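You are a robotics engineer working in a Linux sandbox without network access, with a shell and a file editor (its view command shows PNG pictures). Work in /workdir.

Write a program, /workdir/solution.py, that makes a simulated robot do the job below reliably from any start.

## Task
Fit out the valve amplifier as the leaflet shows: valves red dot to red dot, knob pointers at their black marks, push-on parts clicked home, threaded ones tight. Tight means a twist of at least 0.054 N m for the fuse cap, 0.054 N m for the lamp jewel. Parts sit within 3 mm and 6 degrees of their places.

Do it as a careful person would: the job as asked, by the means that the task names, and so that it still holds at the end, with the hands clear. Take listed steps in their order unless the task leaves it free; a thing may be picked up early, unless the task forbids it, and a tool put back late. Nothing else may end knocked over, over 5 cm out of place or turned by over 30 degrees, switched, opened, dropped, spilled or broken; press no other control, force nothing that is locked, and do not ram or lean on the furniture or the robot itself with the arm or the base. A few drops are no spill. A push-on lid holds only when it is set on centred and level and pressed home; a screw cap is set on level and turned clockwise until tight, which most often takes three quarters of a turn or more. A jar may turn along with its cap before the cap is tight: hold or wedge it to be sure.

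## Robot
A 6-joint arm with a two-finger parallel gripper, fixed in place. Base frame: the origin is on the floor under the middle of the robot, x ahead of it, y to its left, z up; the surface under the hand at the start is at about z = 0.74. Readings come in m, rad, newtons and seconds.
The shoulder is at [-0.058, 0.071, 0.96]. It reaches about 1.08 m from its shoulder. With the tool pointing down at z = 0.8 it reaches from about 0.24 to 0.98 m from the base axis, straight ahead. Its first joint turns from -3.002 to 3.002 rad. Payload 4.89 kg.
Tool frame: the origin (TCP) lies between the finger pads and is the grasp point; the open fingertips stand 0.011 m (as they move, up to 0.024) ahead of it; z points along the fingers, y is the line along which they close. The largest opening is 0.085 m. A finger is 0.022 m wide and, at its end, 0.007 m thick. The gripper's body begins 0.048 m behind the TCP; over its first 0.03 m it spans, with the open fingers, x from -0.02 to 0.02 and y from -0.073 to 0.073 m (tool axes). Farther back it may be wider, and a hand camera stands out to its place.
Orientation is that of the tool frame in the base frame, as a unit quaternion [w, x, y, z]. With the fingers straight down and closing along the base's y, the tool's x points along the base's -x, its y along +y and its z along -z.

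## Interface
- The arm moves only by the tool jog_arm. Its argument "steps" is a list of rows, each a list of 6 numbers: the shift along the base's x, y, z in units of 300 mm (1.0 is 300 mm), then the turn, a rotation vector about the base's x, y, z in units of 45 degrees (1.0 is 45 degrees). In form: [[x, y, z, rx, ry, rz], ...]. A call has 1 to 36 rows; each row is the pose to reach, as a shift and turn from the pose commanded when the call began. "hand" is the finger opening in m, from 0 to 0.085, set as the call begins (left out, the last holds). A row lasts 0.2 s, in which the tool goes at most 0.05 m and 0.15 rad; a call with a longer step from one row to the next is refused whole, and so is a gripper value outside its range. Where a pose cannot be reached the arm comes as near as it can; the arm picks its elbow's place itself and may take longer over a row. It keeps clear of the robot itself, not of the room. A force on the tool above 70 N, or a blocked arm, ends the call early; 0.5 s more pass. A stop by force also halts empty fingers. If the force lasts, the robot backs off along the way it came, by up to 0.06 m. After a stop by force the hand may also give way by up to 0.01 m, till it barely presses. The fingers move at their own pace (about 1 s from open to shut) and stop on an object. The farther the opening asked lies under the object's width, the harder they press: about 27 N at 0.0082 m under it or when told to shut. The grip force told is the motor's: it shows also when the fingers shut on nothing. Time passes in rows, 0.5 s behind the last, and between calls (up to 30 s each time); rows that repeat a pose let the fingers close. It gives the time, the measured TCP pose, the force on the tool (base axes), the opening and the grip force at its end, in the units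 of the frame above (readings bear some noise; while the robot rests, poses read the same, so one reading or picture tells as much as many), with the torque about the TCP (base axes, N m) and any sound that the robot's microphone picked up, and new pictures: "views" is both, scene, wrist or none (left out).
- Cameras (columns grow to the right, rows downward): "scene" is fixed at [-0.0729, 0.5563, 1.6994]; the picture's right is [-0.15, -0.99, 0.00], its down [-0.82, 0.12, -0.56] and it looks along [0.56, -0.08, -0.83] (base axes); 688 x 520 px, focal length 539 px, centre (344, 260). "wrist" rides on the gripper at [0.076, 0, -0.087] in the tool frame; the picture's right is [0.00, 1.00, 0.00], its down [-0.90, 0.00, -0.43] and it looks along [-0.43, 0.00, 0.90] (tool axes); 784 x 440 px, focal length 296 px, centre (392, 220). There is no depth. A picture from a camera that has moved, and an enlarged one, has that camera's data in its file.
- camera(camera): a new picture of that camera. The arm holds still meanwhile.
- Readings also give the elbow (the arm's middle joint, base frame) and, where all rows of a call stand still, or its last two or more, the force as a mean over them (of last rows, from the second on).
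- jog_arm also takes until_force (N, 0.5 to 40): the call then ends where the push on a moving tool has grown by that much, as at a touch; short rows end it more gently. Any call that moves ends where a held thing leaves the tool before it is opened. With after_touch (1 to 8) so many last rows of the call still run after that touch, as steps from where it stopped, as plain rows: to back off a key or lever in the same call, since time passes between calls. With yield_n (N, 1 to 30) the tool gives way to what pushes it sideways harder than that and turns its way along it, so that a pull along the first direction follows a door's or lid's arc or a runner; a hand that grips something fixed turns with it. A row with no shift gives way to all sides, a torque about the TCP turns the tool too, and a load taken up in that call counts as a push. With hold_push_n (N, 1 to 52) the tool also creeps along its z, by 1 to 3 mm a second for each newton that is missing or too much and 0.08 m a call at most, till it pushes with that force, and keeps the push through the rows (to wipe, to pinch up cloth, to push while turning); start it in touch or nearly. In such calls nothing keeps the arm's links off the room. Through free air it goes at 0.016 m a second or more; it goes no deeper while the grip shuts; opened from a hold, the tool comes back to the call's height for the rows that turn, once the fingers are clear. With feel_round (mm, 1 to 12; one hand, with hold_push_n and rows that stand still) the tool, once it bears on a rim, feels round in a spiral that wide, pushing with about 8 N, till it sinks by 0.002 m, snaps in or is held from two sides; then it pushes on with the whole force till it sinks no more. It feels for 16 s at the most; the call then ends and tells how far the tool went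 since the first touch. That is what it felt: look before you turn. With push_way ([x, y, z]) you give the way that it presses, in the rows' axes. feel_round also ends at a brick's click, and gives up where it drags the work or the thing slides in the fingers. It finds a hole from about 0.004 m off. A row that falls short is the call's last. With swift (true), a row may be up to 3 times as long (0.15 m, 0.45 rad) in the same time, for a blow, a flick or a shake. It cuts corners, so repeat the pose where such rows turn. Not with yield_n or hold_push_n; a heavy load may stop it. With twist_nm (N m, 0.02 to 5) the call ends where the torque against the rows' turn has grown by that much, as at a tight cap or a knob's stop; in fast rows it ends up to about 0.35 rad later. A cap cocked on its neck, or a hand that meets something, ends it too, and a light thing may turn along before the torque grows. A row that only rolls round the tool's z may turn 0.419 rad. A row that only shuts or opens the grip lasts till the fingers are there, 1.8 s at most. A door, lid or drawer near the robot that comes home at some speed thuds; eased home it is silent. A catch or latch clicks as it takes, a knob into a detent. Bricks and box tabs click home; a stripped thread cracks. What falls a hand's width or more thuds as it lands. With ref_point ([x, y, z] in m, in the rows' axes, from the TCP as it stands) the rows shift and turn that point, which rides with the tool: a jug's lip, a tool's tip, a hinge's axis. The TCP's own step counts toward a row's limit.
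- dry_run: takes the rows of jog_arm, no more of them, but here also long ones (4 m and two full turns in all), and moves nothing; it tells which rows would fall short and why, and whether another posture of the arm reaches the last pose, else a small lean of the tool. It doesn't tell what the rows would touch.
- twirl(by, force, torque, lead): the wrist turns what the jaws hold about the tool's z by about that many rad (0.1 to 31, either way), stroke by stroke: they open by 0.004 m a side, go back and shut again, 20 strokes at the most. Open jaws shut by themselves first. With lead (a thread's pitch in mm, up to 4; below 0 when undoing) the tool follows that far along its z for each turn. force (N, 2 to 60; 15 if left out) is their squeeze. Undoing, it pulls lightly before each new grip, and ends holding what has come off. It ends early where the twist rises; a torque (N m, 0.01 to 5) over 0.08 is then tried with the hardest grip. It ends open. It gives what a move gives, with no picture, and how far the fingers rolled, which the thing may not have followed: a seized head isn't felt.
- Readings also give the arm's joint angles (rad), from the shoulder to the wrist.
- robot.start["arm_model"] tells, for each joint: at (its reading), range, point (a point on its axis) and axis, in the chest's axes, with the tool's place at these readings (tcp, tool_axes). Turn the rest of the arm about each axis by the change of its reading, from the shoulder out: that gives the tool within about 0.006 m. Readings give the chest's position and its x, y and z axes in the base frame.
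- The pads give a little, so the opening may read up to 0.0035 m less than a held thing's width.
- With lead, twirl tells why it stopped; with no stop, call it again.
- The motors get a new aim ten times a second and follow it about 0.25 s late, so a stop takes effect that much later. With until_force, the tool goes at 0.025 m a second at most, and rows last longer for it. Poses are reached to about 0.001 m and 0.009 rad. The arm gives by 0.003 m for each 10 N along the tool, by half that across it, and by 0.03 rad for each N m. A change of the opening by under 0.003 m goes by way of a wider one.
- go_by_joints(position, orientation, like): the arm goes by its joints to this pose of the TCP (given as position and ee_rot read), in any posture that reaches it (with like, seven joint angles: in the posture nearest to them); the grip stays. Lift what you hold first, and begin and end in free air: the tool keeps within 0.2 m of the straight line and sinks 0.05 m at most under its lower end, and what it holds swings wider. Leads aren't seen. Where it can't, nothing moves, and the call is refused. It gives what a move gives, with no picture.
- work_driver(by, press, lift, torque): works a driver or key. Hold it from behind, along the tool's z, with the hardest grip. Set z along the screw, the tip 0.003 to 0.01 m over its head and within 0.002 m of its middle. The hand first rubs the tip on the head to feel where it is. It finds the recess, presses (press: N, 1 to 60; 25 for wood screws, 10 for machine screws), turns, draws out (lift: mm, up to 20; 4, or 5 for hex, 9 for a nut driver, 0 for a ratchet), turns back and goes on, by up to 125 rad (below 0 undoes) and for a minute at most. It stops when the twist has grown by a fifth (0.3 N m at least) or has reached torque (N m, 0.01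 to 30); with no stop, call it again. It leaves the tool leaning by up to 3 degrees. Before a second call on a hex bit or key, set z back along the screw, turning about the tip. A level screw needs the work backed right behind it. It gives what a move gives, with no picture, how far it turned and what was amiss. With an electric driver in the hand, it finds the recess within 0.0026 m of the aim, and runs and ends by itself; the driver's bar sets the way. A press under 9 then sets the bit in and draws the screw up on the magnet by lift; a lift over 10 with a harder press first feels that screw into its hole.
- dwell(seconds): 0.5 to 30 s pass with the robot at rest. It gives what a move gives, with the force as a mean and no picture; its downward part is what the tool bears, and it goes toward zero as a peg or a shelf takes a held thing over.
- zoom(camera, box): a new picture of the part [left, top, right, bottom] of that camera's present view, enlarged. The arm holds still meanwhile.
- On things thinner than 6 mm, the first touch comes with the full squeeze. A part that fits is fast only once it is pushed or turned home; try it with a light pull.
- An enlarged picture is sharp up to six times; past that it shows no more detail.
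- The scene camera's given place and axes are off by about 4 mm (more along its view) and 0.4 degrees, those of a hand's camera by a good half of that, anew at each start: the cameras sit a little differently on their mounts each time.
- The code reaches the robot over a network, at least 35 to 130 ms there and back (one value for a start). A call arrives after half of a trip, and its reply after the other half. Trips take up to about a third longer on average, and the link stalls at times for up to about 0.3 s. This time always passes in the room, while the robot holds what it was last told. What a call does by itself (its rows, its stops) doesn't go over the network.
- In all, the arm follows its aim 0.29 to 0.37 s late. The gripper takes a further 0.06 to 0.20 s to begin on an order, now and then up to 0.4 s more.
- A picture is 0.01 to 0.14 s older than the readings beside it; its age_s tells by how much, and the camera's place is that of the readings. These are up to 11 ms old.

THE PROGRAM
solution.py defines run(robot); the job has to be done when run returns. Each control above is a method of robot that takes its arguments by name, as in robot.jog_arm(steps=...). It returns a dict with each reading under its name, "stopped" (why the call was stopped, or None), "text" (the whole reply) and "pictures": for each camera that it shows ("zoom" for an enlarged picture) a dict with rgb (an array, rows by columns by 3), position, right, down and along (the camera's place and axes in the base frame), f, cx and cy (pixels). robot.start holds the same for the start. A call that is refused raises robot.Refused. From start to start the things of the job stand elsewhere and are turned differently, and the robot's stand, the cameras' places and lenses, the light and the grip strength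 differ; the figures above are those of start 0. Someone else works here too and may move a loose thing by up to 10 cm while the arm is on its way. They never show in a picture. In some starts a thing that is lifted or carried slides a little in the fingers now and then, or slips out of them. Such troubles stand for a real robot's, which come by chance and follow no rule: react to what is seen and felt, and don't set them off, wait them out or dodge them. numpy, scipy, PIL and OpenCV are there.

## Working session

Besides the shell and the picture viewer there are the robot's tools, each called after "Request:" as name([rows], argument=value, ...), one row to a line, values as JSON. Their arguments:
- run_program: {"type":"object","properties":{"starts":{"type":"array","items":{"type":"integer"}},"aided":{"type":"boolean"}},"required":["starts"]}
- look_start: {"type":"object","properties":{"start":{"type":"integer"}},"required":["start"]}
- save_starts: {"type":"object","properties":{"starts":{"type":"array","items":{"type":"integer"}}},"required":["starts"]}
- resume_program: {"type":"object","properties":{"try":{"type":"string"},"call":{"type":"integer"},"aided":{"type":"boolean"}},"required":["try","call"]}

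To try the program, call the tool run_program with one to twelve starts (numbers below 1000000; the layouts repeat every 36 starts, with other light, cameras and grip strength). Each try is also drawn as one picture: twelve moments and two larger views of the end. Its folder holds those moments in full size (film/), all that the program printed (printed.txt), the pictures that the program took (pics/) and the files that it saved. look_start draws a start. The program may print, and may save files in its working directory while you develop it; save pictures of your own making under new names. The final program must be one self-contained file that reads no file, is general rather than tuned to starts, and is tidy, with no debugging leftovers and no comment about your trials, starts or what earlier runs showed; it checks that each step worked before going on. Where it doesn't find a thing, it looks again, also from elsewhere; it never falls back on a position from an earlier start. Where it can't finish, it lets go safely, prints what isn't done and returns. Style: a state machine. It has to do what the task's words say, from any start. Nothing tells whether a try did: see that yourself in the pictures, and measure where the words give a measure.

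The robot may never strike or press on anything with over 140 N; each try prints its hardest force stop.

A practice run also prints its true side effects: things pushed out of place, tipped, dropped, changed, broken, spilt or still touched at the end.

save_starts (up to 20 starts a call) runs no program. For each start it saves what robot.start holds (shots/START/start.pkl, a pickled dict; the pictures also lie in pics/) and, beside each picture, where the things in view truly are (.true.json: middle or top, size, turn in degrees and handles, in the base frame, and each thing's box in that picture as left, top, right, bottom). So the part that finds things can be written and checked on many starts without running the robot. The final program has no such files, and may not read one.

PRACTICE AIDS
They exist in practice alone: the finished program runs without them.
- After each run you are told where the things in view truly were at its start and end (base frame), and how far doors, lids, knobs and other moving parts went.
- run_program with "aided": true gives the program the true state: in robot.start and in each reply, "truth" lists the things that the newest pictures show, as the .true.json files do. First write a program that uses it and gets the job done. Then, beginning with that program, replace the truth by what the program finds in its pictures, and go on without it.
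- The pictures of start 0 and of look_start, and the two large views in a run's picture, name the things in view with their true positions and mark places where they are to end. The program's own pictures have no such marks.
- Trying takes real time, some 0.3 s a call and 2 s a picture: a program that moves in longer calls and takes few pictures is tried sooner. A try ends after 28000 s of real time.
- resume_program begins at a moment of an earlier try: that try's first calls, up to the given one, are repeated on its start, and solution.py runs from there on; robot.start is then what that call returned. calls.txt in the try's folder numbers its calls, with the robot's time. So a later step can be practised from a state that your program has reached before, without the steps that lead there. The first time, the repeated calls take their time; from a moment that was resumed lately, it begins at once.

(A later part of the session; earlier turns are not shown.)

Request:
run_program(starts=[247,236,291,270,271,273,276,277,279,280,281,282])

```text
start 247: the program ran to its end; ended at 1059 s after 460 calls; force stops 0; side effects: none; picture: runs/026_start247/film.png
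truly, at the start (base frame, m): amplifier chassis middle [0.38, -0.543, 0.805], turned -43.0 degrees; small valve middle [0.537, -0.126, 0.766], turned 23.0 degrees; valve shield middle [0.384, -0.239, 0.769], turned -168.0 degrees; small valve middle [0.524, -0.26, 0.779], turned -169.0 degrees; valve shield middle [0.463, -0.37, 0.769], turned -147.0 degrees; small valve middle [0.563, -0.291, 0.779], turned -69.0 degrees; valve shield middle [0.606, -0.145, 0.769], turned -9.0 degrees; output valve middle [0.274, -0.652, 0.782], turned 169.0 degrees; output valve middle [0.327, -0.772, 0.782], turned -138.0 degrees; rectifier valve middle [0.125, -0.642, 0.797], turned -114.0 degrees; pointer knob middle [0.059, -0.7, 0.748], turned 167.0 degrees; pointer knob middle [0.28, -0.856, 0.748], turned 170.0 degrees; pointer knob middle [0.176, -0.834, 0.748], turned 8.0 degrees; fuse cap middle [-0.041, -0.764, 0.751], turned 63.0 degrees; lamp jewel middle [0.16, -0.541, 0.749], turned 32.0 degrees
truly, at the end (base frame, m): amplifier chassis middle [0.38, -0.542, 0.805], turned -43.0 degrees; small valve middle [0.338, -0.514, 0.826], turned -43.0 degrees; valve shield middle [0.298, -0.476, 0.831], turned -81.0 degrees; small valve middle [0.258, -0.439, 0.826], turned -43.0 degrees; valve shield middle [0.258, -0.439, 0.831], turned 79.0 degrees; small valve middle [0.298, -0.476, 0.826], turned -43.0 degrees; valve shield middle [0.338, -0.514, 0.831], turned 128.0 degrees; output valve middle [0.389, -0.562, 0.841], turned -44.0 degrees; output valve middle [0.436, -0.607, 0.841], turned -43.0 degrees; rectifier valve middle [0.484, -0.651, 0.85], turned -43.0 degrees; pointer knob middle [0.239, -0.5, 0.809], turned -44.0 degrees; pointer knob middle [0.279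, -0.538, 0.809], turned -43.0 degrees; pointer knob middle [0.319, -0.575, 0.809], turned -43.0 degrees; fuse cap middle [0.388, -0.643, 0.823], turned -95.0 degrees; lamp jewel middle [0.443, -0.695, 0.812], turned -131.0 degrees; valve holder middle [0.173, -0.681, 0.753], turned -129.0 degrees

start 236: the program ran to its end; ended at 2104 s after 862 calls; force stops 0; side effects: none; picture: runs/026_start236/film.png
truly, at the start (base frame, m): amplifier chassis middle [0.272, -0.375, 0.805], turned -113.0 degrees; small valve middle [0.489, -0.137, 0.766], turned 93.0 degrees; valve shield middle [0.573, -0.103, 0.769], turned 99.0 degrees; small valve middle [0.477, -0.206, 0.779], turned -175.0 degrees; valve shield middle [0.49, -0.022, 0.769], turned 82.0 degrees; small valve middle [0.542, -0.197, 0.766], turned -76.0 degrees; valve shield middle [0.401, -0.102, 0.769], turned -67.0 degrees; output valve middle [0.182, -0.7, 0.788], turned -158.0 degrees; output valve middle [0.231, -0.738, 0.788], turned -83.0 degrees; rectifier valve middle [-0.008, -0.561, 0.756], turned -137.0 degrees; pointer knob middle [-0.008, -0.685, 0.748], turned 27.0 degrees; pointer knob middle [0.071, -0.76, 0.748], turned -176.0 degrees; pointer knob middle [-0.035, -0.63, 0.748], turned -63.0 degrees; fuse cap middle [0.456, -0.632, 0.751], turned 164.0 degrees; lamp jewel middle [0.194, -0.847, 0.749], turned 61.0 degrees; valve holder middle [0.182, -0.7, 0.753], turned -128.0 degrees
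truly, at the end (base frame, m): amplifier chassis middle [0.272, -0.375, 0.805], turned -113.0 degrees; valve shield middle [0.284, -0.326, 0.831], turned 5.0 degrees; valve shield middle [0.306, -0.275, 0.831], turned -91.0 degrees; valve shield middle [0.327, -0.225, 0.831], turned -30.0 degrees; output valve middle [0.257, -0.39, 0.841], turned -112.0 degrees; output valve middle [0.232, -0.45, 0.841], turned -113.0 degrees; rectifier valve middle [0.206, -0.51, 0.85], turned -113.0 degrees; pointer knob middle [-0.008, -0.685, 0.748], turned 27.0 degrees; leaflet middle [0.677, -0.391, 0.873], turned -140.0 degrees; valve holder middle [0.491, -0.22, 0.753], turned -135.0 degrees
Trouble: the rectifier valve is not where it was seen
Trouble: there is no room to grip the pointer knob
Trouble: there is no room to grip the pointer knob
Trouble: there is no room to grip the pointer knob
Trouble: there is no room to grip the pointer knob
Trouble: there is no room to grip the pointer knob
Trouble: there is no room to grip the pointer knob
^^^^^^^^^^^^^^^^^^^^^^^^^^^^^^^^^^^^^^^^^^^^^^^^^
  File "solution.py", line 1758, in call
    if s.t > BUDGET or s.n > 1800 or time.time() - T0 > 1.1 * BUDGET + 500: raise OutOfTime()
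                                                                            ^^^^^^^^^^^^^^^^^
<run_path>.OutOfTime

start 291: the program ran to its end; ended at 1211 s after 571 calls; force stops 0; side effects: none; picture: runs/026_start291/film.png
truly, at the start (base frame, m): amplifier chassis middle [0.396, -0.52, 0.805], turned -138.0 degrees; small valve middle [0.377, -0.343, 0.766], turned 28.0 degrees; valve shield middle [0.309, -0.374, 0.769], turned -39.0 degrees; small valve middle [0.528, -0.313, 0.766], turned 29.0 degrees; valve shield middle [0.468, -0.197, 0.769], turned 159.0 degrees; small valve middle [0.62, -0.318, 0.779], turned -80.0 degrees; valve shield middle [0.621, -0.153, 0.769], turned 145.0 degrees; output valve middle [0.188, -0.682, 0.788], turned -165.0 degrees; output valve middle [0.368, -0.808, 0.782], turned 133.0 degrees; rectifier valve middle [0.05, -0.663, 0.756], turned 45.0 degrees; pointer knob middle [0.006, -0.691, 0.748], turned -99.0 degrees; pointer knob middle [0.219, -0.798, 0.748], turned -148.0 degrees; pointer knob middle [0.057, -0.743, 0.748], turned -120.0 degrees; valve holder middle [0.6, -0.296, 0.753], turned -140.0 degrees
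truly, at the end (base frame, m): amplifier chassis middle [0.396, -0.52, 0.805], turned -138.0 degrees; small valve middle [0.468, -0.443, 0.826], turned -138.0 degrees; valve shield middle [0.509, -0.406, 0.831], turned -67.0 degrees; small valve middle [0.509, -0.406, 0.826], turned -139.0 degrees; valve shield middle [0.468, -0.443, 0.831], turned 81.0 degrees; small valve middle [0.428, -0.48, 0.826], turned -137.0 degrees; valve shield middle [0.428, -0.48, 0.831], turned 68.0 degrees; output valve middle [0.376, -0.527, 0.841], turned -138.0 degrees; output valve middle [0.328, -0.571, 0.841], turned -139.0 degrees; rectifier valve middle [0.28, -0.615, 0.85], turned -138.0 degrees; pointer knob middle [0.368, -0.456, 0.809], turned -137.0 degrees; pointer knob middle [0.449, -0.382, 0.809], turned -138.0 degrees; pointer knob middle [0.408, -0.419, 0.809], turned -138.0 degrees; fuse cap middle [0.295, -0.52, 0.823], turned -99.0 degrees; lamp jewel middle [0.239, -0.571, 0.812], turned 111.0 degrees; valve holder middle [0.188, -0.682, 0.753], turned -135.0 degrees
Trouble: the lamp jewel is not between the fingers

start 270: the program ran to its end; ended at 1353 s after 661 calls; force stops 0; side effects: none; picture: runs/026_start270/film.png
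truly, at the start (base frame, m): amplifier chassis middle [0.528, -0.381, 0.805], turned 41.0 degrees; small valve middle [0.692, -0.066, 0.766], turned 146.0 degrees; valve shield middle [0.528, -0.131, 0.769], turned 172.0 degrees; small valve middle [0.798, -0.129, 0.766], turned 154.0 degrees; valve shield middle [0.842, -0.179, 0.769], turned -153.0 degrees; small valve middle [0.815, -0.229, 0.766], turned -92.0 degrees; valve shield middle [0.865, -0.024, 0.769], turned 51.0 degrees; output valve middle [0.288, -0.566, 0.788], turned -159.0 degrees; output valve middle [0.499, -0.621, 0.782], turned 108.0 degrees; rectifier valve middle [0.239, -0.528, 0.797], turned -114.0 degrees; pointer knob middle [0.19, -0.647, 0.748], turned -179.0 degrees; pointer knob middle [0.269, -0.661, 0.748], turned -106.0 degrees; pointer knob middle [0.457, -0.683, 0.748], turned -178.0 degrees; fuse cap middle [0.198, -0.408, 0.751], turned -4.0 degrees; lamp jewel middle [0.229, -0.773, 0.749], turned 106.0 degrees; valve holder middle [0.67, -0.138, 0.753], turned -139.0 degrees
truly, at the end (base frame, m): amplifier chassis middle [0.528, -0.381, 0.805], turned 41.0 degrees; small valve middle [0.454, -0.457, 0.826], turned 41.0 degrees; valve shield middle [0.413, -0.493, 0.831], turned 104.0 degrees; small valve middle [0.496, -0.42, 0.826], turned 41.0 degrees; valve shield middle [0.455, -0.456, 0.831], turned -51.0 degrees; small valve middle [0.414, -0.493, 0.826], turned 42.0 degrees; valve shield middle [0.496, -0.42, 0.831], turned -98.0 degrees; output valve middle [0.597, -0.331, 0.841], turned 41.0 degrees; output valve middle [0.548, -0.374, 0.841], turned 42.0 degrees; rectifier valve middle [0.646, -0.288, 0.85], turned 42.0 degrees; pointer knob middle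 [0.555, -0.445, 0.809], turned 41.0 degrees; pointer knob middle [0.514, -0.481, 0.809], turned 41.0 degrees; pointer knob middle [0.473, -0.518, 0.809], turned 42.0 degrees; fuse cap middle [0.629, -0.382, 0.823], turned -52.0 degrees; lamp jewel middle [0.686, -0.333, 0.812], turned 68.0 degrees; valve holder middle [0.67, -0.139, 0.753], turned -139.0 degrees
Trouble: the lamp jewel has left the fingers

start 271: the program ran to its end; ended at 1005 s after 469 calls; force stops 0; side effects: none; picture: runs/026_start271/film.png
truly, at the start (base frame, m): amplifier chassis middle [0.804, 0.072, 0.805], turned -93.0 degrees; glass fuse middle [0.851, 0.391, 0.76], turned -75.0 degrees; small valve middle [0.659, 0.223, 0.766], turned -70.0 degrees; valve shield middle [0.617, 0.17, 0.769], turned 101.0 degrees; small valve middle [0.759, 0.367, 0.779], turned -115.0 degrees; valve shield middle [0.601, 0.064, 0.769], turned 109.0 degrees; small valve middle [0.841, 0.303, 0.766], turned -92.0 degrees; valve shield middle [0.619, 0.309, 0.769], turned -61.0 degrees; output valve middle [0.867, -0.186, 0.782], turned 68.0 degrees; output valve middle [0.763, -0.292, 0.782], turned 153.0 degrees; rectifier valve middle [0.647, -0.195, 0.797], turned -72.0 degrees; pointer knob middle [0.643, -0.278, 0.748], turned -108.0 degrees; pointer knob middle [0.743, -0.403, 0.748], turned -169.0 degrees; pointer knob middle [0.832, -0.299, 0.748], turned -39.0 degrees; fuse cap middle [0.838, -0.399, 0.751], turned -12.0 degrees; lamp jewel middle [0.667, -0.392, 0.749], turned 37.0 degrees
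truly, at the end (base frame, m): amplifier chassis middle [0.804, 0.072, 0.805], turned -93.0 degrees; small valve middle [0.801, 0.177, 0.826], turned -93.0 degrees; valve shield middle [0.804, 0.232, 0.831], turned 48.0 degrees; small valve middle [0.798, 0.123, 0.826], turned -92.0 degrees; valve shield middle [0.798, 0.123, 0.831], turned 57.0 degrees; small valve middle [0.803, 0.232, 0.826], turned -92.0 degrees; valve shield middle [0.801, 0.177, 0.831], turned 156.0 degrees; output valve middle [0.795, 0.053, 0.841], turned -93.0 degrees; output valve middle [0.792, -0.012, 0.841], turned -92.0 degrees; rectifier valve middle [0.789, -0.077, 0.85], turned -92.0 degrees; pointer knob middle [0.744, 0.207, 0.809], turned -93.0 degrees; pointer knob middle [0.739, 0.097, 0.809], turned -93.0 degrees; pointer knob middle [0.742, 0.152, 0.809], turned -92.0 degrees; fuse cap middle [0.733, 0.0, 0.823], turned 85.0 degrees; lamp jewel middle [0.729, -0.075, 0.812], turned 115.0 degrees; leaflet middle [1.028, 0.342, 0.873], turned -89.0 degrees

start 273: the program ran to its end; ended at 1072 s after 487 calls; force stops 0; side effects: none; picture: runs/026_start273/film.png
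truly, at the start (base frame, m): amplifier chassis middle [0.403, -0.483, 0.805], turned -129.0 degrees; small valve middle [0.521, -0.211, 0.766], turned 19.0 degrees; valve shield middle [0.657, -0.144, 0.769], turned -99.0 degrees; small valve middle [0.643, -0.296, 0.766], turned 16.0 degrees; valve shield middle [0.626, -0.226, 0.769], turned 153.0 degrees; small valve middle [0.674, -0.36, 0.766], turned 98.0 degrees; valve shield middle [0.544, -0.136, 0.769], turned 159.0 degrees; output valve middle [0.178, -0.638, 0.788], turned -167.0 degrees; output valve middle [0.404, -0.772, 0.782], turned -41.0 degrees; rectifier valve middle [0.136, -0.592, 0.797], turned -122.0 degrees; pointer knob middle [0.064, -0.549, 0.748], turned -21.0 degrees; pointer knob middle [0.251, -0.839, 0.748], turned -5.0 degrees; pointer knob middle [0.133, -0.906, 0.748], turned 149.0 degrees; fuse cap middle [0.256, -0.366, 0.751], turned -123.0 degrees; lamp jewel middle [0.193, -0.416, 0.749], turned 138.0 degrees; valve holder middle [0.178, -0.638, 0.753], turned -137.0 degrees
truly, at the end (base frame, m): amplifier chassis middle [0.403, -0.483, 0.805], turned -129.0 degrees; small valve middle [0.498, -0.354, 0.826], turned -128.0 degrees; valve shield middle [0.428, -0.439, 0.831], turned -174.0 degrees; small valve middle [0.463, -0.397, 0.826], turned -129.0 degrees; valve shield middle [0.498, -0.354, 0.831], turned 54.0 degrees; small valve middle [0.428, -0.439, 0.826], turned -127.0 degrees; valve shield middle [0.463, -0.396, 0.831], turned 150.0 degrees; output valve middle [0.384, -0.493, 0.841], turned -129.0 degrees; output valve middle [0.343, -0.544, 0.841], turned -129.0 degrees; rectifier valve middle [0.302, -0.594, 0.85], turned -128.0 degrees; pointer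 knob middle [0.435, -0.339, 0.809], turned -129.0 degrees; pointer knob middle [0.4, -0.381, 0.809], turned -129.0 degrees; pointer knob middle [0.366, -0.424, 0.809], turned -130.0 degrees; fuse cap middle [0.303, -0.498, 0.823], turned -172.0 degrees; lamp jewel middle [0.255, -0.556, 0.812], turned 138.0 degrees; valve holder middle [0.586, -0.299, 0.753], turned -132.0 degrees

start 276: the program ran to its end; ended at 1110 s after 472 calls; force stops 0; side effects: none; picture: runs/026_start276/film.png
truly, at the start (base frame, m): amplifier chassis middle [0.619, 0.39, 0.805], turned 37.0 degrees; small valve middle [0.25, 0.522, 0.779], turned -20.0 degrees; valve shield middle [0.103, 0.596, 0.769], turned -127.0 degrees; small valve middle [0.358, 0.533, 0.766], turned -132.0 degrees; valve shield middle [0.154, 0.58, 0.769], turned 42.0 degrees; small valve middle [0.352, 0.699, 0.766], turned 158.0 degrees; valve shield middle [0.277, 0.695, 0.769], turned -74.0 degrees; output valve middle [0.706, 0.192, 0.788], turned -74.0 degrees; output valve middle [0.912, 0.408, 0.782], turned 100.0 degrees; rectifier valve middle [0.663, 0.147, 0.797], turned -29.0 degrees; pointer knob middle [0.698, 0.008, 0.748], turned -176.0 degrees; pointer knob middle [0.743, 0.043, 0.748], turned -114.0 degrees; pointer knob middle [0.829, 0.072, 0.748], turned 158.0 degrees; fuse cap middle [0.417, 0.251, 0.751], turned -41.0 degrees; lamp jewel middle [0.635, 0.069, 0.749], turned 82.0 degrees; valve holder middle [0.706, 0.192, 0.753], turned -44.0 degrees
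truly, at the end (base frame, m): amplifier chassis middle [0.619, 0.39, 0.805], turned 37.0 degrees; small valve middle [0.54, 0.321, 0.826], turned 34.0 degrees; valve shield middle [0.584, 0.354, 0.831], turned -80.0 degrees; small valve middle [0.496, 0.288, 0.826], turned 37.0 degrees; valve shield middle [0.496, 0.288, 0.831], turned -58.0 degrees; small valve middle [0.584, 0.354, 0.826], turned 36.0 degrees; valve shield middle [0.54, 0.321, 0.831], turned 83.0 degrees; output valve middle [0.64, 0.396, 0.841], turned 38.0 degrees; output valve middle [0.692, 0.435, 0.841], turned 37.0 degrees; rectifier valve middle [0.744, 0.474, 0.85], turned 37.0 degrees; pointer knob middle [0.597, 0.291, 0.809], turned 37.0 degrees; pointer knob middle [0.553, 0.258, 0.809], turned 37.0 degrees; pointer knob middle [0.641, 0.324, 0.809], turned 37.0 degrees; fuse cap middle [0.72, 0.381, 0.823], turned 110.0 degrees; lamp jewel middle [0.78, 0.426, 0.812], turned -171.0 degrees; valve holder middle [0.706, 0.192, 0.753], turned -44.0 degrees

start 277: the program ran to its end; ended at 1094 s after 518 calls; force stops 0; side effects: none; picture: runs/026_start277/film.png
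truly, at the start (base frame, m): amplifier chassis middle [0.73, -0.074, 0.805], turned -90.0 degrees; small valve middle [0.64, 0.249, 0.766], turned 158.0 degrees; valve shield middle [0.552, 0.216, 0.769], turned -153.0 degrees; small valve middle [0.758, 0.247, 0.766], turned 62.0 degrees; valve shield middle [0.709, 0.27, 0.769], turned -32.0 degrees; small valve middle [0.828, 0.289, 0.766], turned 121.0 degrees; valve shield middle [0.765, 0.389, 0.769], turned -22.0 degrees; output valve middle [0.754, -0.394, 0.788], turned -102.0 degrees; output valve middle [0.813, -0.375, 0.788], turned -27.0 degrees; rectifier valve middle [0.574, -0.331, 0.756], turned 134.0 degrees; pointer knob middle [0.529, -0.521, 0.748], turned -159.0 degrees; pointer knob middle [0.812, -0.531, 0.748], turned 142.0 degrees; pointer knob middle [0.755, -0.55, 0.748], turned 137.0 degrees; fuse cap middle [0.581, -0.125, 0.751], turned 122.0 degrees; lamp jewel middle [0.881, -0.298, 0.749], turned -96.0 degrees
truly, at the end (base frame, m): amplifier chassis middle [0.73, -0.074, 0.805], turned -90.0 degrees; small valve middle [0.722, 0.031, 0.826], turned -91.0 degrees; valve shield middle [0.722, 0.031, 0.831], turned 177.0 degrees; small valve middle [0.722, 0.086, 0.826], turned -91.0 degrees; valve shield middle [0.722, 0.086, 0.831], turned -122.0 degrees; small valve middle [0.722, -0.024, 0.826], turned -90.0 degrees; valve shield middle [0.722, -0.024, 0.831], turned -52.0 degrees; output valve middle [0.722, -0.159, 0.841], turned -89.0 degrees; output valve middle [0.722, -0.094, 0.841], turned -90.0 degrees; rectifier valve middle [0.722, -0.224, 0.85], turned -90.0 degrees; pointer knob middle [0.664, 0.058, 0.809], turned -90.0 degrees; pointer knob middle [0.664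, 0.003, 0.809], turned -90.0 degrees; pointer knob middle [0.664, -0.052, 0.809], turned -90.0 degrees; fuse cap middle [0.662, -0.149, 0.823], turned 102.0 degrees; lamp jewel middle [0.662, -0.224, 0.812], turned -153.0 degrees; valve holder middle [0.725, 0.188, 0.753], turned -87.0 degrees

start 279: the program ran to its end; ended at 1362 s after 608 calls; force stops 0; side effects: none; picture: runs/026_start279/film.png
truly, at the start (base frame, m): amplifier chassis middle [0.709, -0.085, 0.805], turned -95.0 degrees; small valve middle [0.581, 0.19, 0.766], turned 46.0 degrees; valve shield middle [0.916, -0.078, 0.769], turned -120.0 degrees; small valve middle [0.75, 0.184, 0.766], turned 64.0 degrees; valve shield middle [0.86, 0.331, 0.769], turned 170.0 degrees; small valve middle [0.816, 0.237, 0.779], turned -20.0 degrees; valve shield middle [0.61, 0.256, 0.769], turned 41.0 degrees; output valve middle [0.765, -0.349, 0.788], turned -120.0 degrees; output valve middle [0.954, -0.187, 0.782], turned 35.0 degrees; rectifier valve middle [0.703, -0.349, 0.797], turned -75.0 degrees; pointer knob middle [0.611, -0.41, 0.748], turned 82.0 degrees; pointer knob middle [0.779, -0.413, 0.748], turned -56.0 degrees; pointer knob middle [0.705, -0.429, 0.748], turned -113.0 degrees; fuse cap middle [0.962, -0.307, 0.751], turned 51.0 degrees; lamp jewel middle [0.89, -0.457, 0.749], turned 154.0 degrees; valve holder middle [0.787, 0.232, 0.753], turned -80.0 degrees
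truly, at the end (base frame, m): amplifier chassis middle [0.709, -0.085, 0.805], turned -95.0 degrees; small valve middle [0.711, 0.02, 0.826], turned -97.0 degrees; valve shield middle [0.711, 0.02, 0.831], turned -175.0 degrees; small valve middle [0.716, 0.075, 0.826], turned -95.0 degrees; valve shield middle [0.706, -0.035, 0.831], turned 103.0 degrees; small valve middle [0.706, -0.035, 0.826], turned -96.0 degrees; valve shield middle [0.716, 0.075, 0.831], turned -44.0 degrees; output valve middle [0.699, -0.105, 0.841], turned -95.0 degrees; output valve middle [0.693, -0.169, 0.841], turned -95.0 degrees; rectifier valve middle [0.688, -0.234, 0.85], turned -95.0 degrees; pointer knob middle [0.655, 0.052, 0.809], turned -95.0 degrees; pointer knob middle [0.645, -0.058, 0.809], turned -95.0 degrees; pointer knob middle [0.65, -0.003, 0.809], turned -95.0 degrees; fuse cap middle [0.635, -0.154, 0.823], turned 25.0 degrees; lamp jewel middle [0.628, -0.229, 0.812], turned 102.0 degrees; valve holder middle [0.765, -0.349, 0.753], turned -90.0 degrees
Trouble: the valve shield could not be carried
Trouble: the fuse cap is no longer in its place

start 280: the program ran to its end; ended at 1038 s after 450 calls; force stops 0; side effects: none; picture: runs/026_start280/film.png
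truly, at the start (base frame, m): amplifier chassis middle [0.481, -0.335, 0.805], turned -140.0 degrees; small valve middle [0.628, -0.093, 0.779], turned -116.0 degrees; valve shield middle [0.514, -0.09, 0.769], turned -66.0 degrees; small valve middle [0.793, -0.159, 0.766], turned 29.0 degrees; valve shield middle [0.772, -0.096, 0.769], turned 12.0 degrees; small valve middle [0.762, -0.213, 0.766], turned 102.0 degrees; valve shield middle [0.675, -0.041, 0.769], turned 42.0 degrees; output valve middle [0.322, -0.559, 0.788], turned -163.0 degrees; output valve middle [0.552, -0.676, 0.782], turned 74.0 degrees; rectifier valve middle [0.277, -0.517, 0.797], turned -118.0 degrees; pointer knob middle [0.113, -0.54, 0.748], turned 169.0 degrees; pointer knob middle [0.193, -0.571, 0.748], turned -140.0 degrees; pointer knob middle [0.291, -0.685, 0.748], turned -55.0 degrees; fuse cap middle [0.419, -0.656, 0.751], turned -108.0 degrees; lamp jewel middle [0.458, -0.577, 0.749], turned 143.0 degrees; valve holder middle [0.322, -0.559, 0.753], turned -133.0 degrees
truly, at the end (base frame, m): amplifier chassis middle [0.481, -0.335, 0.805], turned -140.0 degrees; small valve middle [0.598, -0.225, 0.826], turned -140.0 degrees; valve shield middle [0.598, -0.225, 0.831], turned -35.0 degrees; small valve middle [0.514, -0.297, 0.826], turned -141.0 degrees; valve shield middle [0.514, -0.297, 0.831], turned -108.0 degrees; small valve middle [0.556, -0.261, 0.826], turned -140.0 degrees; valve shield middle [0.556, -0.261, 0.831], turned -77.0 degrees; output valve middle [0.461, -0.342, 0.841], turned -140.0 degrees; output valve middle [0.411, -0.384, 0.841], turned -140.0 degrees; rectifier valve middle [0.362, -0.427, 0.85], turned -139.0 degrees; pointer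 knob middle [0.497, -0.235, 0.809], turned -140.0 degrees; pointer knob middle [0.539, -0.199, 0.809], turned -140.0 degrees; pointer knob middle [0.455, -0.271, 0.809], turned -140.0 degrees; fuse cap middle [0.38, -0.332, 0.823], turned -167.0 degrees; lamp jewel middle [0.323, -0.381, 0.812], turned 54.0 degrees; valve holder middle [0.672, -0.148, 0.753], turned -142.0 degrees

start 281: the program ran to its end; ended at 1064 s after 463 calls; force stops 0; side effects: none; picture: runs/026_start281/film.png
truly, at the start (base frame, m): amplifier chassis middle [0.796, -0.093, 0.805], turned -82.0 degrees; small valve middle [0.697, 0.156, 0.766], turned -81.0 degrees; valve shield middle [0.605, -0.039, 0.769], turned -78.0 degrees; small valve middle [0.728, 0.245, 0.766], turned 4.0 degrees; valve shield middle [0.591, 0.066, 0.769], turned 98.0 degrees; small valve middle [0.862, 0.157, 0.766], turned -139.0 degrees; valve shield middle [0.675, 0.286, 0.769], turned -97.0 degrees; output valve middle [0.782, -0.354, 0.788], turned -123.0 degrees; output valve middle [0.844, -0.357, 0.788], turned -48.0 degrees; rectifier valve middle [0.72, -0.352, 0.797], turned -78.0 degrees; pointer knob middle [0.587, -0.353, 0.748], turned 52.0 degrees; pointer knob middle [0.643, -0.471, 0.748], turned -120.0 degrees; pointer knob middle [0.892, -0.46, 0.748], turned -135.0 degrees; fuse cap middle [0.64, -0.516, 0.751], turned -57.0 degrees; lamp jewel middle [0.909, -0.383, 0.749], turned -1.0 degrees
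truly, at the end (base frame, m): amplifier chassis middle [0.796, -0.093, 0.805], turned -82.0 degrees; small valve middle [0.767, 0.065, 0.826], turned -83.0 degrees; valve shield middle [0.774, 0.01, 0.831], turned -101.0 degrees; small valve middle [0.782, -0.044, 0.826], turned -82.0 degrees; valve shield middle [0.767, 0.065, 0.831], turned 46.0 degrees; small valve middle [0.775, 0.01, 0.827], turned -82.0 degrees; valve shield middle [0.782, -0.044, 0.831], turned -9.0 degrees; output valve middle [0.791, -0.114, 0.841], turned -82.0 degrees; output valve middle [0.799, -0.178, 0.841], turned -82.0 degrees; rectifier valve middle [0.808, -0.242, 0.85], turned -82.0 degrees; pointer knob middle [0.713, 0.03, 0.809], turned -83.0 degrees; pointer knob middle [0.721, -0.025, 0.809], turned -82.0 degrees; pointer knob middle [0.728, -0.079, 0.809], turned -82.0 degrees; fuse cap middle [0.739, -0.176, 0.823], turned -139.0 degrees; lamp jewel middle [0.748, -0.25, 0.812], turned -3.0 degrees; leaflet middle [1.034, 0.216, 0.873], turned -90.0 degrees

start 282: the program ran to its end; ended at 1025 s after 469 calls; force stops 0; side effects: none; picture: runs/026_start282/film.png
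truly, at the start (base frame, m): amplifier chassis middle [0.63, 0.335, 0.805], turned -48.0 degrees; small valve middle [0.369, 0.441, 0.779], turned -21.0 degrees; valve shield middle [0.334, 0.557, 0.769], turned 175.0 degrees; small valve middle [0.405, 0.475, 0.779], turned -86.0 degrees; valve shield middle [0.371, 0.599, 0.769], turned 93.0 degrees; small valve middle [0.532, 0.591, 0.766], turned 106.0 degrees; valve shield middle [0.433, 0.695, 0.769], turned -54.0 degrees; output valve middle [0.847, 0.183, 0.788], turned -69.0 degrees; output valve middle [0.946, 0.145, 0.782], turned 105.0 degrees; rectifier valve middle [0.808, 0.134, 0.797], turned -24.0 degrees; pointer knob middle [0.895, -0.07, 0.748], turned -179.0 degrees; pointer knob middle [0.881, 0.008, 0.748], turned 56.0 degrees; pointer knob middle [1.022, 0.155, 0.748], turned -8.0 degrees; fuse cap middle [0.505, 0.233, 0.751], turned 18.0 degrees; lamp jewel middle [0.595, 0.137, 0.749], turned 84.0 degrees
truly, at the end (base frame, m): amplifier chassis middle [0.63, 0.335, 0.805], turned -48.0 degrees; small valve middle [0.591, 0.367, 0.826], turned -47.0 degrees; valve shield middle [0.554, 0.408, 0.831], turned -113.0 degrees; small valve middle [0.518, 0.449, 0.826], turned -47.0 degrees; valve shield middle [0.518, 0.449, 0.831], turned 85.0 degrees; small valve middle [0.555, 0.408, 0.826], turned -46.0 degrees; valve shield middle [0.591, 0.367, 0.831], turned -102.0 degrees; output valve middle [0.638, 0.315, 0.841], turned -48.0 degrees; output valve middle [0.681, 0.267, 0.841], turned -48.0 degrees; rectifier valve middle [0.725, 0.218, 0.85], turned -48.0 degrees; pointer knob middle [0.567, 0.307, 0.809], turned -48.0 degrees; pointer knob middle [0.493, 0.389, 0.809],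 turned -48.0 degrees; pointer knob middle [0.53, 0.348, 0.809], turned -48.0 degrees; fuse cap middle [0.63, 0.234, 0.823], turned 29.0 degrees; lamp jewel middle [0.68, 0.178, 0.812], turned 116.0 degrees; valve holder middle [0.42, 0.489, 0.753], turned -46.0 degrees
```

```bash
cd /workdir; for s in 270 279 291; do echo == $s; grep -n -B14 -A14 TROUBLE runs/026_start$s/log.txt | cut -c1-240 | grep -v "quality\|steer"; done; grep -h recentre runs/026*/log.txt
```

```text
== 270
311-  stroke 13.41 [4.1848, -1.5764, 29.7] [0.3, -0.3, -0.6] [0.09, 0.02, 0.02] False
312-  stroke 14.34 [3.5848, -1.5764, 30.0] [-3.3, 0.9, 0.7] [0.09, 0.03, -0.01] False
313-  stroke 15.27 [3.6848, -1.6764, 29.7] [-3.4, -1.3, 0.7] [0.01, 0.02, 0.02] False
314-  stroke 16.2 [4.6848, -1.8764, 29.6] [-0.1, -1.6, -0.9] [-0.03, -0.05, -0.01] False
315-  stroke 17.13 [3.4848, -1.2764, 29.6] [-3.3, -0.2, 0.1] [0.13, 0.07, 0.01] False
316-  stroke 18.06 [3.5848, -1.5764, 28.9] [-5.6, 2.1, -0.1] [0.06, 0.05, 0.02] False
317-   call 481 t 1013.7 tighten stopped in row 7: the torque grew by the amount asked; the commanded pose is now the measured one
318-  stroke 18.9292 [4.5848, -1.4764, 31.2] [0.5, -0.8, 1.3] [0.0, -0.04, -0.09] True
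319-  twists [0.1398, 0.0366, 0.0219, 0.0164, 0.0132]
320-  stroke 19.8592 [7.4848, -2.6764, 38.0] [7.9, 2.7, 16.1] [0.09, -0.06, -0.02] False
321-   call 494 t 1034.2 tighten stopped in row 2: the torque grew by the amount asked; the commanded pose is now the measured one
322-  stroke 19.8852 [6.4848, 4.6236, 38.2] [4.5, 9.1, 18.2] [0.11, 0.02, 0.01] True
323-  twists [-0.0203, -0.0392, 0.0235, 0.0507, 0.002]
324-  stroke 20.8152 [7.2848, -2.8764, 38.0] [6.4, 2.8, 10.5] [0.08, -0.1, -0.04] False
325:TROUBLE the lamp jewel has left the fingers
326-STATE recover lamp jewel t 1052.4 call 506
327-STATE measure lamp jewel t 1057.7 call 509
329-STATE plan lamp jewel t 1059.7 call 511
330-plan True True slack 0.01 [0.6862, -0.3329, 0.8321, 4.9115, 0.0] [0.6862, -0.3329, 0.8321, 4.9115, 0.0]
331-STATE pick lamp jewel t 1059.7 call 511
332-   hover [0.0] [0.0]
333-gripped [-0.3152, -0.3764, -0.1975] 0.0198 [-2.07, -0.04, 0.39]
334-STATE tighten lamp jewel t 1068.9 call 517
335-window 0.48 1.53
336-   call 519 t 1070.7 tighten stopped in row 2: the torque grew by the amount asked; the commanded pose is now the measured one
337-  stroke 20.3445 [-0.3152, -0.6764, 26.6] [0.6, -1.3, -0.3] [-0.04, 0.05, -0.07] True
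338-  recentre [-1.4848, 1.0764, 0.0] [-0.6, -0.9, -0.3]
339-  twists [0.2098, 0.1594, 0.1092, 0.1397, 0.1497]
== 279
104-  felt True [0.5922, 0.7065, -0.0957] [-0.18, 0.52, 5.11] heard: snap
105-STATE release valve shield t 354.9 call 157
106-STATE next_step valve shield t 358.6 call 159
107-STATE choose valve shield t 358.6 call 159
108-   chassis [[-0.0888, -0.0486], [-0.0647, 0.0398], [-0.0627, 0.1002], [-0.0408, 0.1468]]
109-STATE measure valve shield t 360.6 call 161
111-STATE plan valve shield t 363.1 call 163
112-plan True True slack 0.01 [0.9157, -0.0784, 0.7912, 1.3963, 0.0] [0.7103, 0.0194, 0.8532, -0.6158, 0.0]
113-STATE pick valve shield t 363.1 call 163
114-   hover [347.0923] [475.1813]
115-gripped [0.0, -0.1999, 0.5711] 0.0288 [-0.06, 0.38, -0.18]
116-STATE carry valve shield t 380.7 call 171
117-   call 172 t 384.1 carry heard: thud | stopped in row 14: the held thing left the tool; the commanded pose is now the measured one
118:TROUBLE the valve shield could not be carried
119-STATE recover valve shield t 384.1 call 172
120-STATE choose valve shield t 389.3 call 175
121-   chassis [[0.1604, -0.1783], [0.1221, -0.2091], [0.1013, -0.247], [0.0816, -0.3127]]
122-   found output valve [0.7646, -0.3495, 0.746] False 3398.5014 2888.864
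123-   found rectifier valve [0.7031, -0.3495, 0.746] False 3230.1231 3394.2527
124-   found output valve [0.9546, -0.1865, 0.74] False 2708.7358 2507.8366
125-   found pointer knob [0.7756, -0.416, 0.74] False 1966.6747 1966.6747
126-   found pointer knob [0.6116, -0.41, 0.74] False 1676.9452 1694.4081
127-   found pointer knob [0.7021, -0.4295, 0.74] False 1585.5634 1585.5634
128-   found valve shield [0.8601, -0.0505, 0.74] False 1750.5057 2273.9298
129-   found valve shield [0.8606, 0.3315, 0.74] False 1273.4025 1273.4025
130-   found fuse cap [0.9616, -0.3065, 0.74] False 1008.7409 1019.5279
131-   found lamp jewel [0.8896, -0.457, 0.74] False 967.881 467.1546
132-   found glass fuse [0.8601, 0.2452, 0.744] False 116.2257 78.0267
--
256-  felt True [0.7, -0.0736, -0.1003] [-0.22, 0.44, 1.86] 
257-   call 350 t 773.0 enter stopped in row 3: the force on the tool changed by as much as was asked
258-  lowered [0.7, -0.0736, -0.1003] 
259-   call 351 t 774.4 enter stopped in row 4: the force on the tool changed by as much as was asked
260-STATE release glass fuse t 774.4 call 351
261-STATE next_step glass fuse t 777.4 call 353
262-STATE choose glass fuse t 777.4 call 353
263-   chassis [[0.2812, -0.0273], [0.2976, 0.0193], [0.3248, 0.0139]]
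264-STATE measure fuse cap t 779.5 call 355
266-STATE plan fuse cap t 785.2 call 357
267-plan True True slack 0.01 [0.9598, -0.3063, 0.7722, 5.9341, 0.1396] [0.6318, -0.1538, 0.8472, -0.2669, 0.1396]
268-STATE pick fuse cap t 785.2 call 357
269-   hover [-168.1119] [168.1119]
270:TROUBLE the fuse cap is no longer in its place
271-STATE recover fuse cap t 792.4 call 359
272-STATE choose fuse cap t 795.5 call 360
273-   chassis [[0.2002, -0.2586], [0.2312, -0.2468], [0.2444, -0.247], [0.2557, -0.2838]]
274-   found pointer knob [0.7036, -0.4295, 0.74] False 2743.4218 2758.2248
275-   found pointer knob [0.7746, -0.4155, 0.74] False 2346.9775 2346.9775
276-   found pointer knob [0.6151, -0.411, 0.74] False 1848.6371 1848.6371
277-   found fuse cap [0.8961, -0.293, 0.74] False 826.8315 1010.5486
278-   found lamp jewel [0.8891, -0.457, 0.74] False 653.5542 296.9934
279-survey 24 2 5 5
280-STATE measure fuse cap t 913.4 call 416
282-STATE plan fuse cap t 928.3 call 418
283-plan True True slack 0.01 [0.8973, -0.2928, 0.7709, 0.0, 0.0] [0.634, -0.1544, 0.8459, -0.616, 0.0]
284-STATE pick fuse cap t 928.3 call 418
== 291
280-   call 355 t 764.2 tighten stopped in row 6: the torque grew by the amount asked; the commanded pose is now the measured one
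281-  stroke 19.3029 [-0.003, -0.724, 30.6] [-0.4, -0.8, 1.1] [-0.01, -0.1, -0.07] True
282-  twists [0.0271, 0.1685, 0.1398, 0.0998, 0.15]
283-STATE release fuse cap t 775.9 call 363
284-STATE next_step fuse cap t 778.5 call 365
285-STATE choose fuse cap t 778.5 call 365
286-   chassis [[-0.0024, 0.158], [-0.0696, 0.027], [-0.0873, -0.0348], [-0.0784, -0.074]]
287-STATE measure lamp jewel t 780.4 call 367
289-STATE plan lamp jewel t 784.7 call 369
290-plan True True slack 0.01 [0.0751, -0.8033, 0.7668, 0.0, 0.0] [0.2397, -0.5702, 0.8321, -0.1337, 0.0]
291-STATE pick lamp jewel t 784.7 call 369
292-   hover [132.9942] [78.9211]
293-gripped [-0.179, 0.2834, -0.2975] 0.0 [0.13, 0.04, -0.01]
294:TROUBLE the lamp jewel is not between the fingers
295-STATE recover lamp jewel t 794.4 call 375
296-STATE choose lamp jewel t 798.6 call 377
297-   chassis [[0.1083, 0.2261], [0.1151, 0.1916], [0.1483, 0.1794]]
298-   found pointer knob [0.2176, -0.7945, 0.74] False 2048.3426 2114.0933
299-   found pointer knob [0.0022, -0.6898, 0.74] False 1592.061 1592.061
300-   found pointer knob [0.055, -0.7404, 0.74] False 1578.5457 1578.5457
301-   found lamp jewel [0.1298, -0.8279, 0.74] False 781.1777 336.4569
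302-survey 24 2 4 4
303-STATE measure lamp jewel t 911.2 call 434
305-STATE plan lamp jewel t 922.0 call 436
306-plan True True slack 0.01 [0.1296, -0.8279, 0.7668, 0.0, 0.0] [0.2397, -0.5702, 0.8321, -0.1337, 0.0]
307-STATE pick lamp jewel t 922.0 call 436
308-   hover [154.7218] [78.3824]
  recentre [1.1536, 1.0076, 0.0] [1.0, -0.4, 0.1]
  recentre [-0.5464, 1.6076, 0.0] [0.2, -0.9, 0.0]
  recentre [-1.4848, 1.0764, 0.0] [-0.6, -0.9, -0.3]
  recentre [0.4443, 2.0127, -0.0] [0.5, -0.6, -0.2]
  recentre [1.3443, -1.4873, 0.0] [0.6, 0.1, 0.5]
  recentre [-2.4557, 0.1127, 0.0] [-0.4, 0.2, 0.3]
  recentre [1.4443, 0.6127, 0.0] [0.6, 0.6, -0.2]
  recentre [1.7443, -0.2873, -0.0] [0.2, -0.1, 0.1]
  recentre [1.6313, 0.8938, -0.0] [-0.9, -0.2, -0.1]
  recentre [-1.6782, -0.7813, 0.0] [0.1, 0.0, 0.4]
  recentre [0.7218, 1.6187, 0.0] [-0.3, 0.6, -0.2]
  recentre [1.7531, -0.8044, 0.0] [1.1, 0.0, 0.4]
  recentre [1.4182, 1.0938, 0.0] [-0.2, -0.2, 0.6]
  recentre [1.7427, 1.0629, 0.0] [-0.6, -0.9, -0.1]
  recentre [-2.2573, 1.3629, 0.0] [0.5, -0.6, -0.2]
  recentre [1.06, -1.2625, 0.0] [-0.8, 0.2, 0.6]
  recentre [0.203, 1.824, -0.0] [0.6, 0.0, -0.3]
  recentre [1.8649, 1.3105, 0.0] [0.0, -0.3, 0.6]
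  recentre [-1.2351, -1.1895, 0.0] [1.1, -0.3, 0.9]
  recentre [1.5649, -0.2895, 0.0] [0.6, 0.7, -0.4]
  recentre [-2.0351, 0.8105, 0.0] [0.4, -0.6, -0.5]
```

```bash
cd /workdir; grep -n -B6 -A8 TROUBLE runs/026_start236/log.txt | cut -c1-200 | grep -v "steer\|chassis" | head -90; grep "^plan" runs/026_start236/log.txt
```

```text
219-   call 264 t 602.9 set_down stopped in row 10: the force on the tool changed by as much as was asked
220-set down 1.3029
221-STATE measure rectifier valve t 606.2 call 266
222-   quality rectifier valve 0.06759999692440033 None
223-   quality rectifier valve 0.06210000067949295 None
224-   quality rectifier valve 0.06530000269412994 -0.6288
225:TROUBLE the rectifier valve is not where it was seen
226-STATE recover rectifier valve t 613.2 call 272
227-STATE choose rectifier valve t 616.3 call 273
229-   found rectifier valve [0.3541, -0.656, 0.756] True 12158.7019 10782.4845
230-   found pointer knob [-0.0375, -0.631, 0.74] False 2012.3807 2028.1282
231-   found pointer knob [-0.007, -0.6873, 0.74] False 1882.131 1945.4251
232-   found pointer knob [0.0706, -0.7591, 0.74] False 1755.3477 1806.4546
233-   found lamp jewel [0.1942, -0.8478, 0.74] False 1138.6989 505.4694
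--
379-STATE next_step pointer knob t 1206.0 call 521
380-STATE choose pointer knob t 1206.0 call 521
382-STATE measure pointer knob t 1210.1 call 523
383-   quality pointer knob 1.031999945640564 0.4712
384-STATE plan pointer knob t 1213.7 call 525
385:TROUBLE there is no room to grip the pointer knob
386-STATE recover pointer knob t 1213.7 call 525
387-STATE choose pointer knob t 1237.8 call 526
389-   found pointer knob [-0.007, -0.6883, 0.74] False 1848.1929 1928.4541
390-   found pointer knob [0.0701, -0.7581, 0.74] False 1612.3926 1646.5208
391-survey 24 2 2 2
392-STATE measure pointer knob t 1334.9 call 578
393-   quality pointer knob 1.042099952697754 0.4712
394-STATE plan pointer knob t 1351.8 call 580
395:TROUBLE there is no room to grip the pointer knob
396-STATE recover pointer knob t 1351.8 call 580
397-STATE choose pointer knob t 1379.3 call 581
399-   found pointer knob [-0.007, -0.6888, 0.74] False 2556.1685 2643.4527
400-   found pointer knob [0.0716, -0.7611, 0.74] False 2007.6452 2118.99
401-survey 24 2 2 2
402-STATE measure pointer knob t 1489.6 call 635
403-   quality pointer knob 1.0396000146865845 3.2079
--
421-STATE next_step pointer knob t 1543.9 call 653
422-STATE choose pointer knob t 1543.9 call 653
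424-STATE measure pointer knob t 1546.8 call 655
425-   quality pointer knob 1.0211000442504883 0.4712
426-STATE plan pointer knob t 1551.4 call 657
427:TROUBLE there is no room to grip the pointer knob
428-STATE recover pointer knob t 1551.4 call 657
429-STATE choose pointer knob t 1580.5 call 658
432-   found pointer knob [-0.0075, -0.6878, 0.74] False 2286.519 2338.4993
433-survey 24 2 1 1
434-STATE measure pointer knob t 1692.0 call 717
435-   quality pointer knob 1.042199969291687 0.4712
436-STATE plan pointer knob t 1711.5 call 720
437:TROUBLE there is no room to grip the pointer knob
438-STATE recover pointer knob t 1711.5 call 720
439-STATE choose pointer knob t 1735.5 call 721
441-   found pointer knob [-0.007, -0.6893, 0.74] False 2154.4772 2253.5013
442-survey 24 2 1 1
443-STATE measure pointer knob t 1849.1 call 774
444-   quality pointer knob 1.0370999574661255 0.4712
445-STATE plan pointer knob t 1863.2 call 776
446:TROUBLE there is no room to grip the pointer knob
447-STATE recover pointer knob t 1863.2 call 776
448-STATE choose pointer knob t 1890.0 call 777
450-   found pointer knob [-0.0065, -0.6898, 0.74] False 1818.6091 1907.717
451-survey 24 2 1 1
452-STATE measure pointer knob t 1999.8 call 830
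453-   quality pointer knob 1.0354000329971313 0.4712
454-STATE plan pointer knob t 2015.2 call 832
455:TROUBLE there is no room to grip the pointer knob
456-STATE recover pointer knob t 2015.2 call 832
457-STATE choose pointer knob t 2042.1 call 833
459-Traceback (most recent call last):
460-  File "solution.py", line 1798, in run
461-    try: job.run()
462-         ~~~~~~~^^
463-  File "solution.py", line 1454, in run
plan True True slack 0.01 [0.4767, -0.2083, 0.803, -2.0141, -0.1396] [0.3289, -0.2266, 0.85, -0.9248, -0.1396]
plan True True slack 0.01 [0.4896, -0.1375, 0.7887, 3.8917, 0.0] [0.3062, -0.2755, 0.8487, 0.297, 0.0]
plan True True slack 0.01 [0.5422, -0.1971, 0.7887, 0.7511, 0.0] [0.2847, -0.3262, 0.8487, 0.1224, 0.0]
plan True True slack 0.01 [0.4023, -0.1041, 0.7925, 1.9199, 0.1396] [0.3291, -0.2259, 0.8545, 2.5659, 0.1396]
plan True True slack 0.01 [0.4885, -0.0221, 0.7925, 0.0, 0.1396] [0.3079, -0.2753, 0.8545, 3.264, 0.1396]
plan True True slack 0.01 [0.5738, -0.1039, 0.7912, 0.0, 0.0] [0.2847, -0.3262, 0.8532, -1.6229, 0.0]
plan True True slack 0.01 [0.1826, -0.7002, 0.8133, -0.8413, 0.0] [0.2574, -0.3906, 0.8663, -0.0521, 0.0]
plan True True slack 0.01 [0.2311, -0.7383, 0.8133, 0.9957, 0.0] [0.232, -0.4505, 0.8663, 0.4715, 0.0]
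plan False False slack 0.01 [-0.0116, -0.5573, 0.7683, 2.3091, 0.3142] [0.3528, -0.6596, 0.7683, 4.4035, 0.3142]
plan False True slack 0.01 [0.346, -0.689, 0.7671, 1.2619, 0.7854] [0.3477, -0.6631, 0.8255, 4.0544, -0.7854]
plan False True slack 0.01 [0.306, -0.7247, 0.7682, 0.9905, 0.6109] [0.3478, -0.6646, 0.8224, -2.1511, -0.9599]
plan True True slack 0.01 [0.3555, -0.6547, 0.8211, 0.2423, 0.0] [0.2066, -0.5103, 0.8801, -1.0993, 0.0]
plan True True slack 0.01 [0.5447, -0.2737, 0.792, 0.0, 0.0] [0.1807, -0.4179, 0.846, -1.4484, 0.0]
plan True True slack 0.01 [0.457, -0.632, 0.7709, 0.0, 0.0] [0.1807, -0.4179, 0.8459, -0.5757, 0.0]
plan True True slack 0.01 [0.1947, -0.8477, 0.7668, 0.0, 0.0] [0.1515, -0.4869, 0.8321, -0.5757, 0.0]
plan True True slack 0.01 [-0.0315, -0.6289, 0.7714, 6.7614, -0.4189] [0.2663, -0.2293, 0.8324, -0.4012, -0.4189]
plan True True slack 0.01 [0.0719, -0.7616, 0.7703, 4.7787, -0.1396] [0.2426, -0.279, 0.8313, -0.4012, -0.1396]
```

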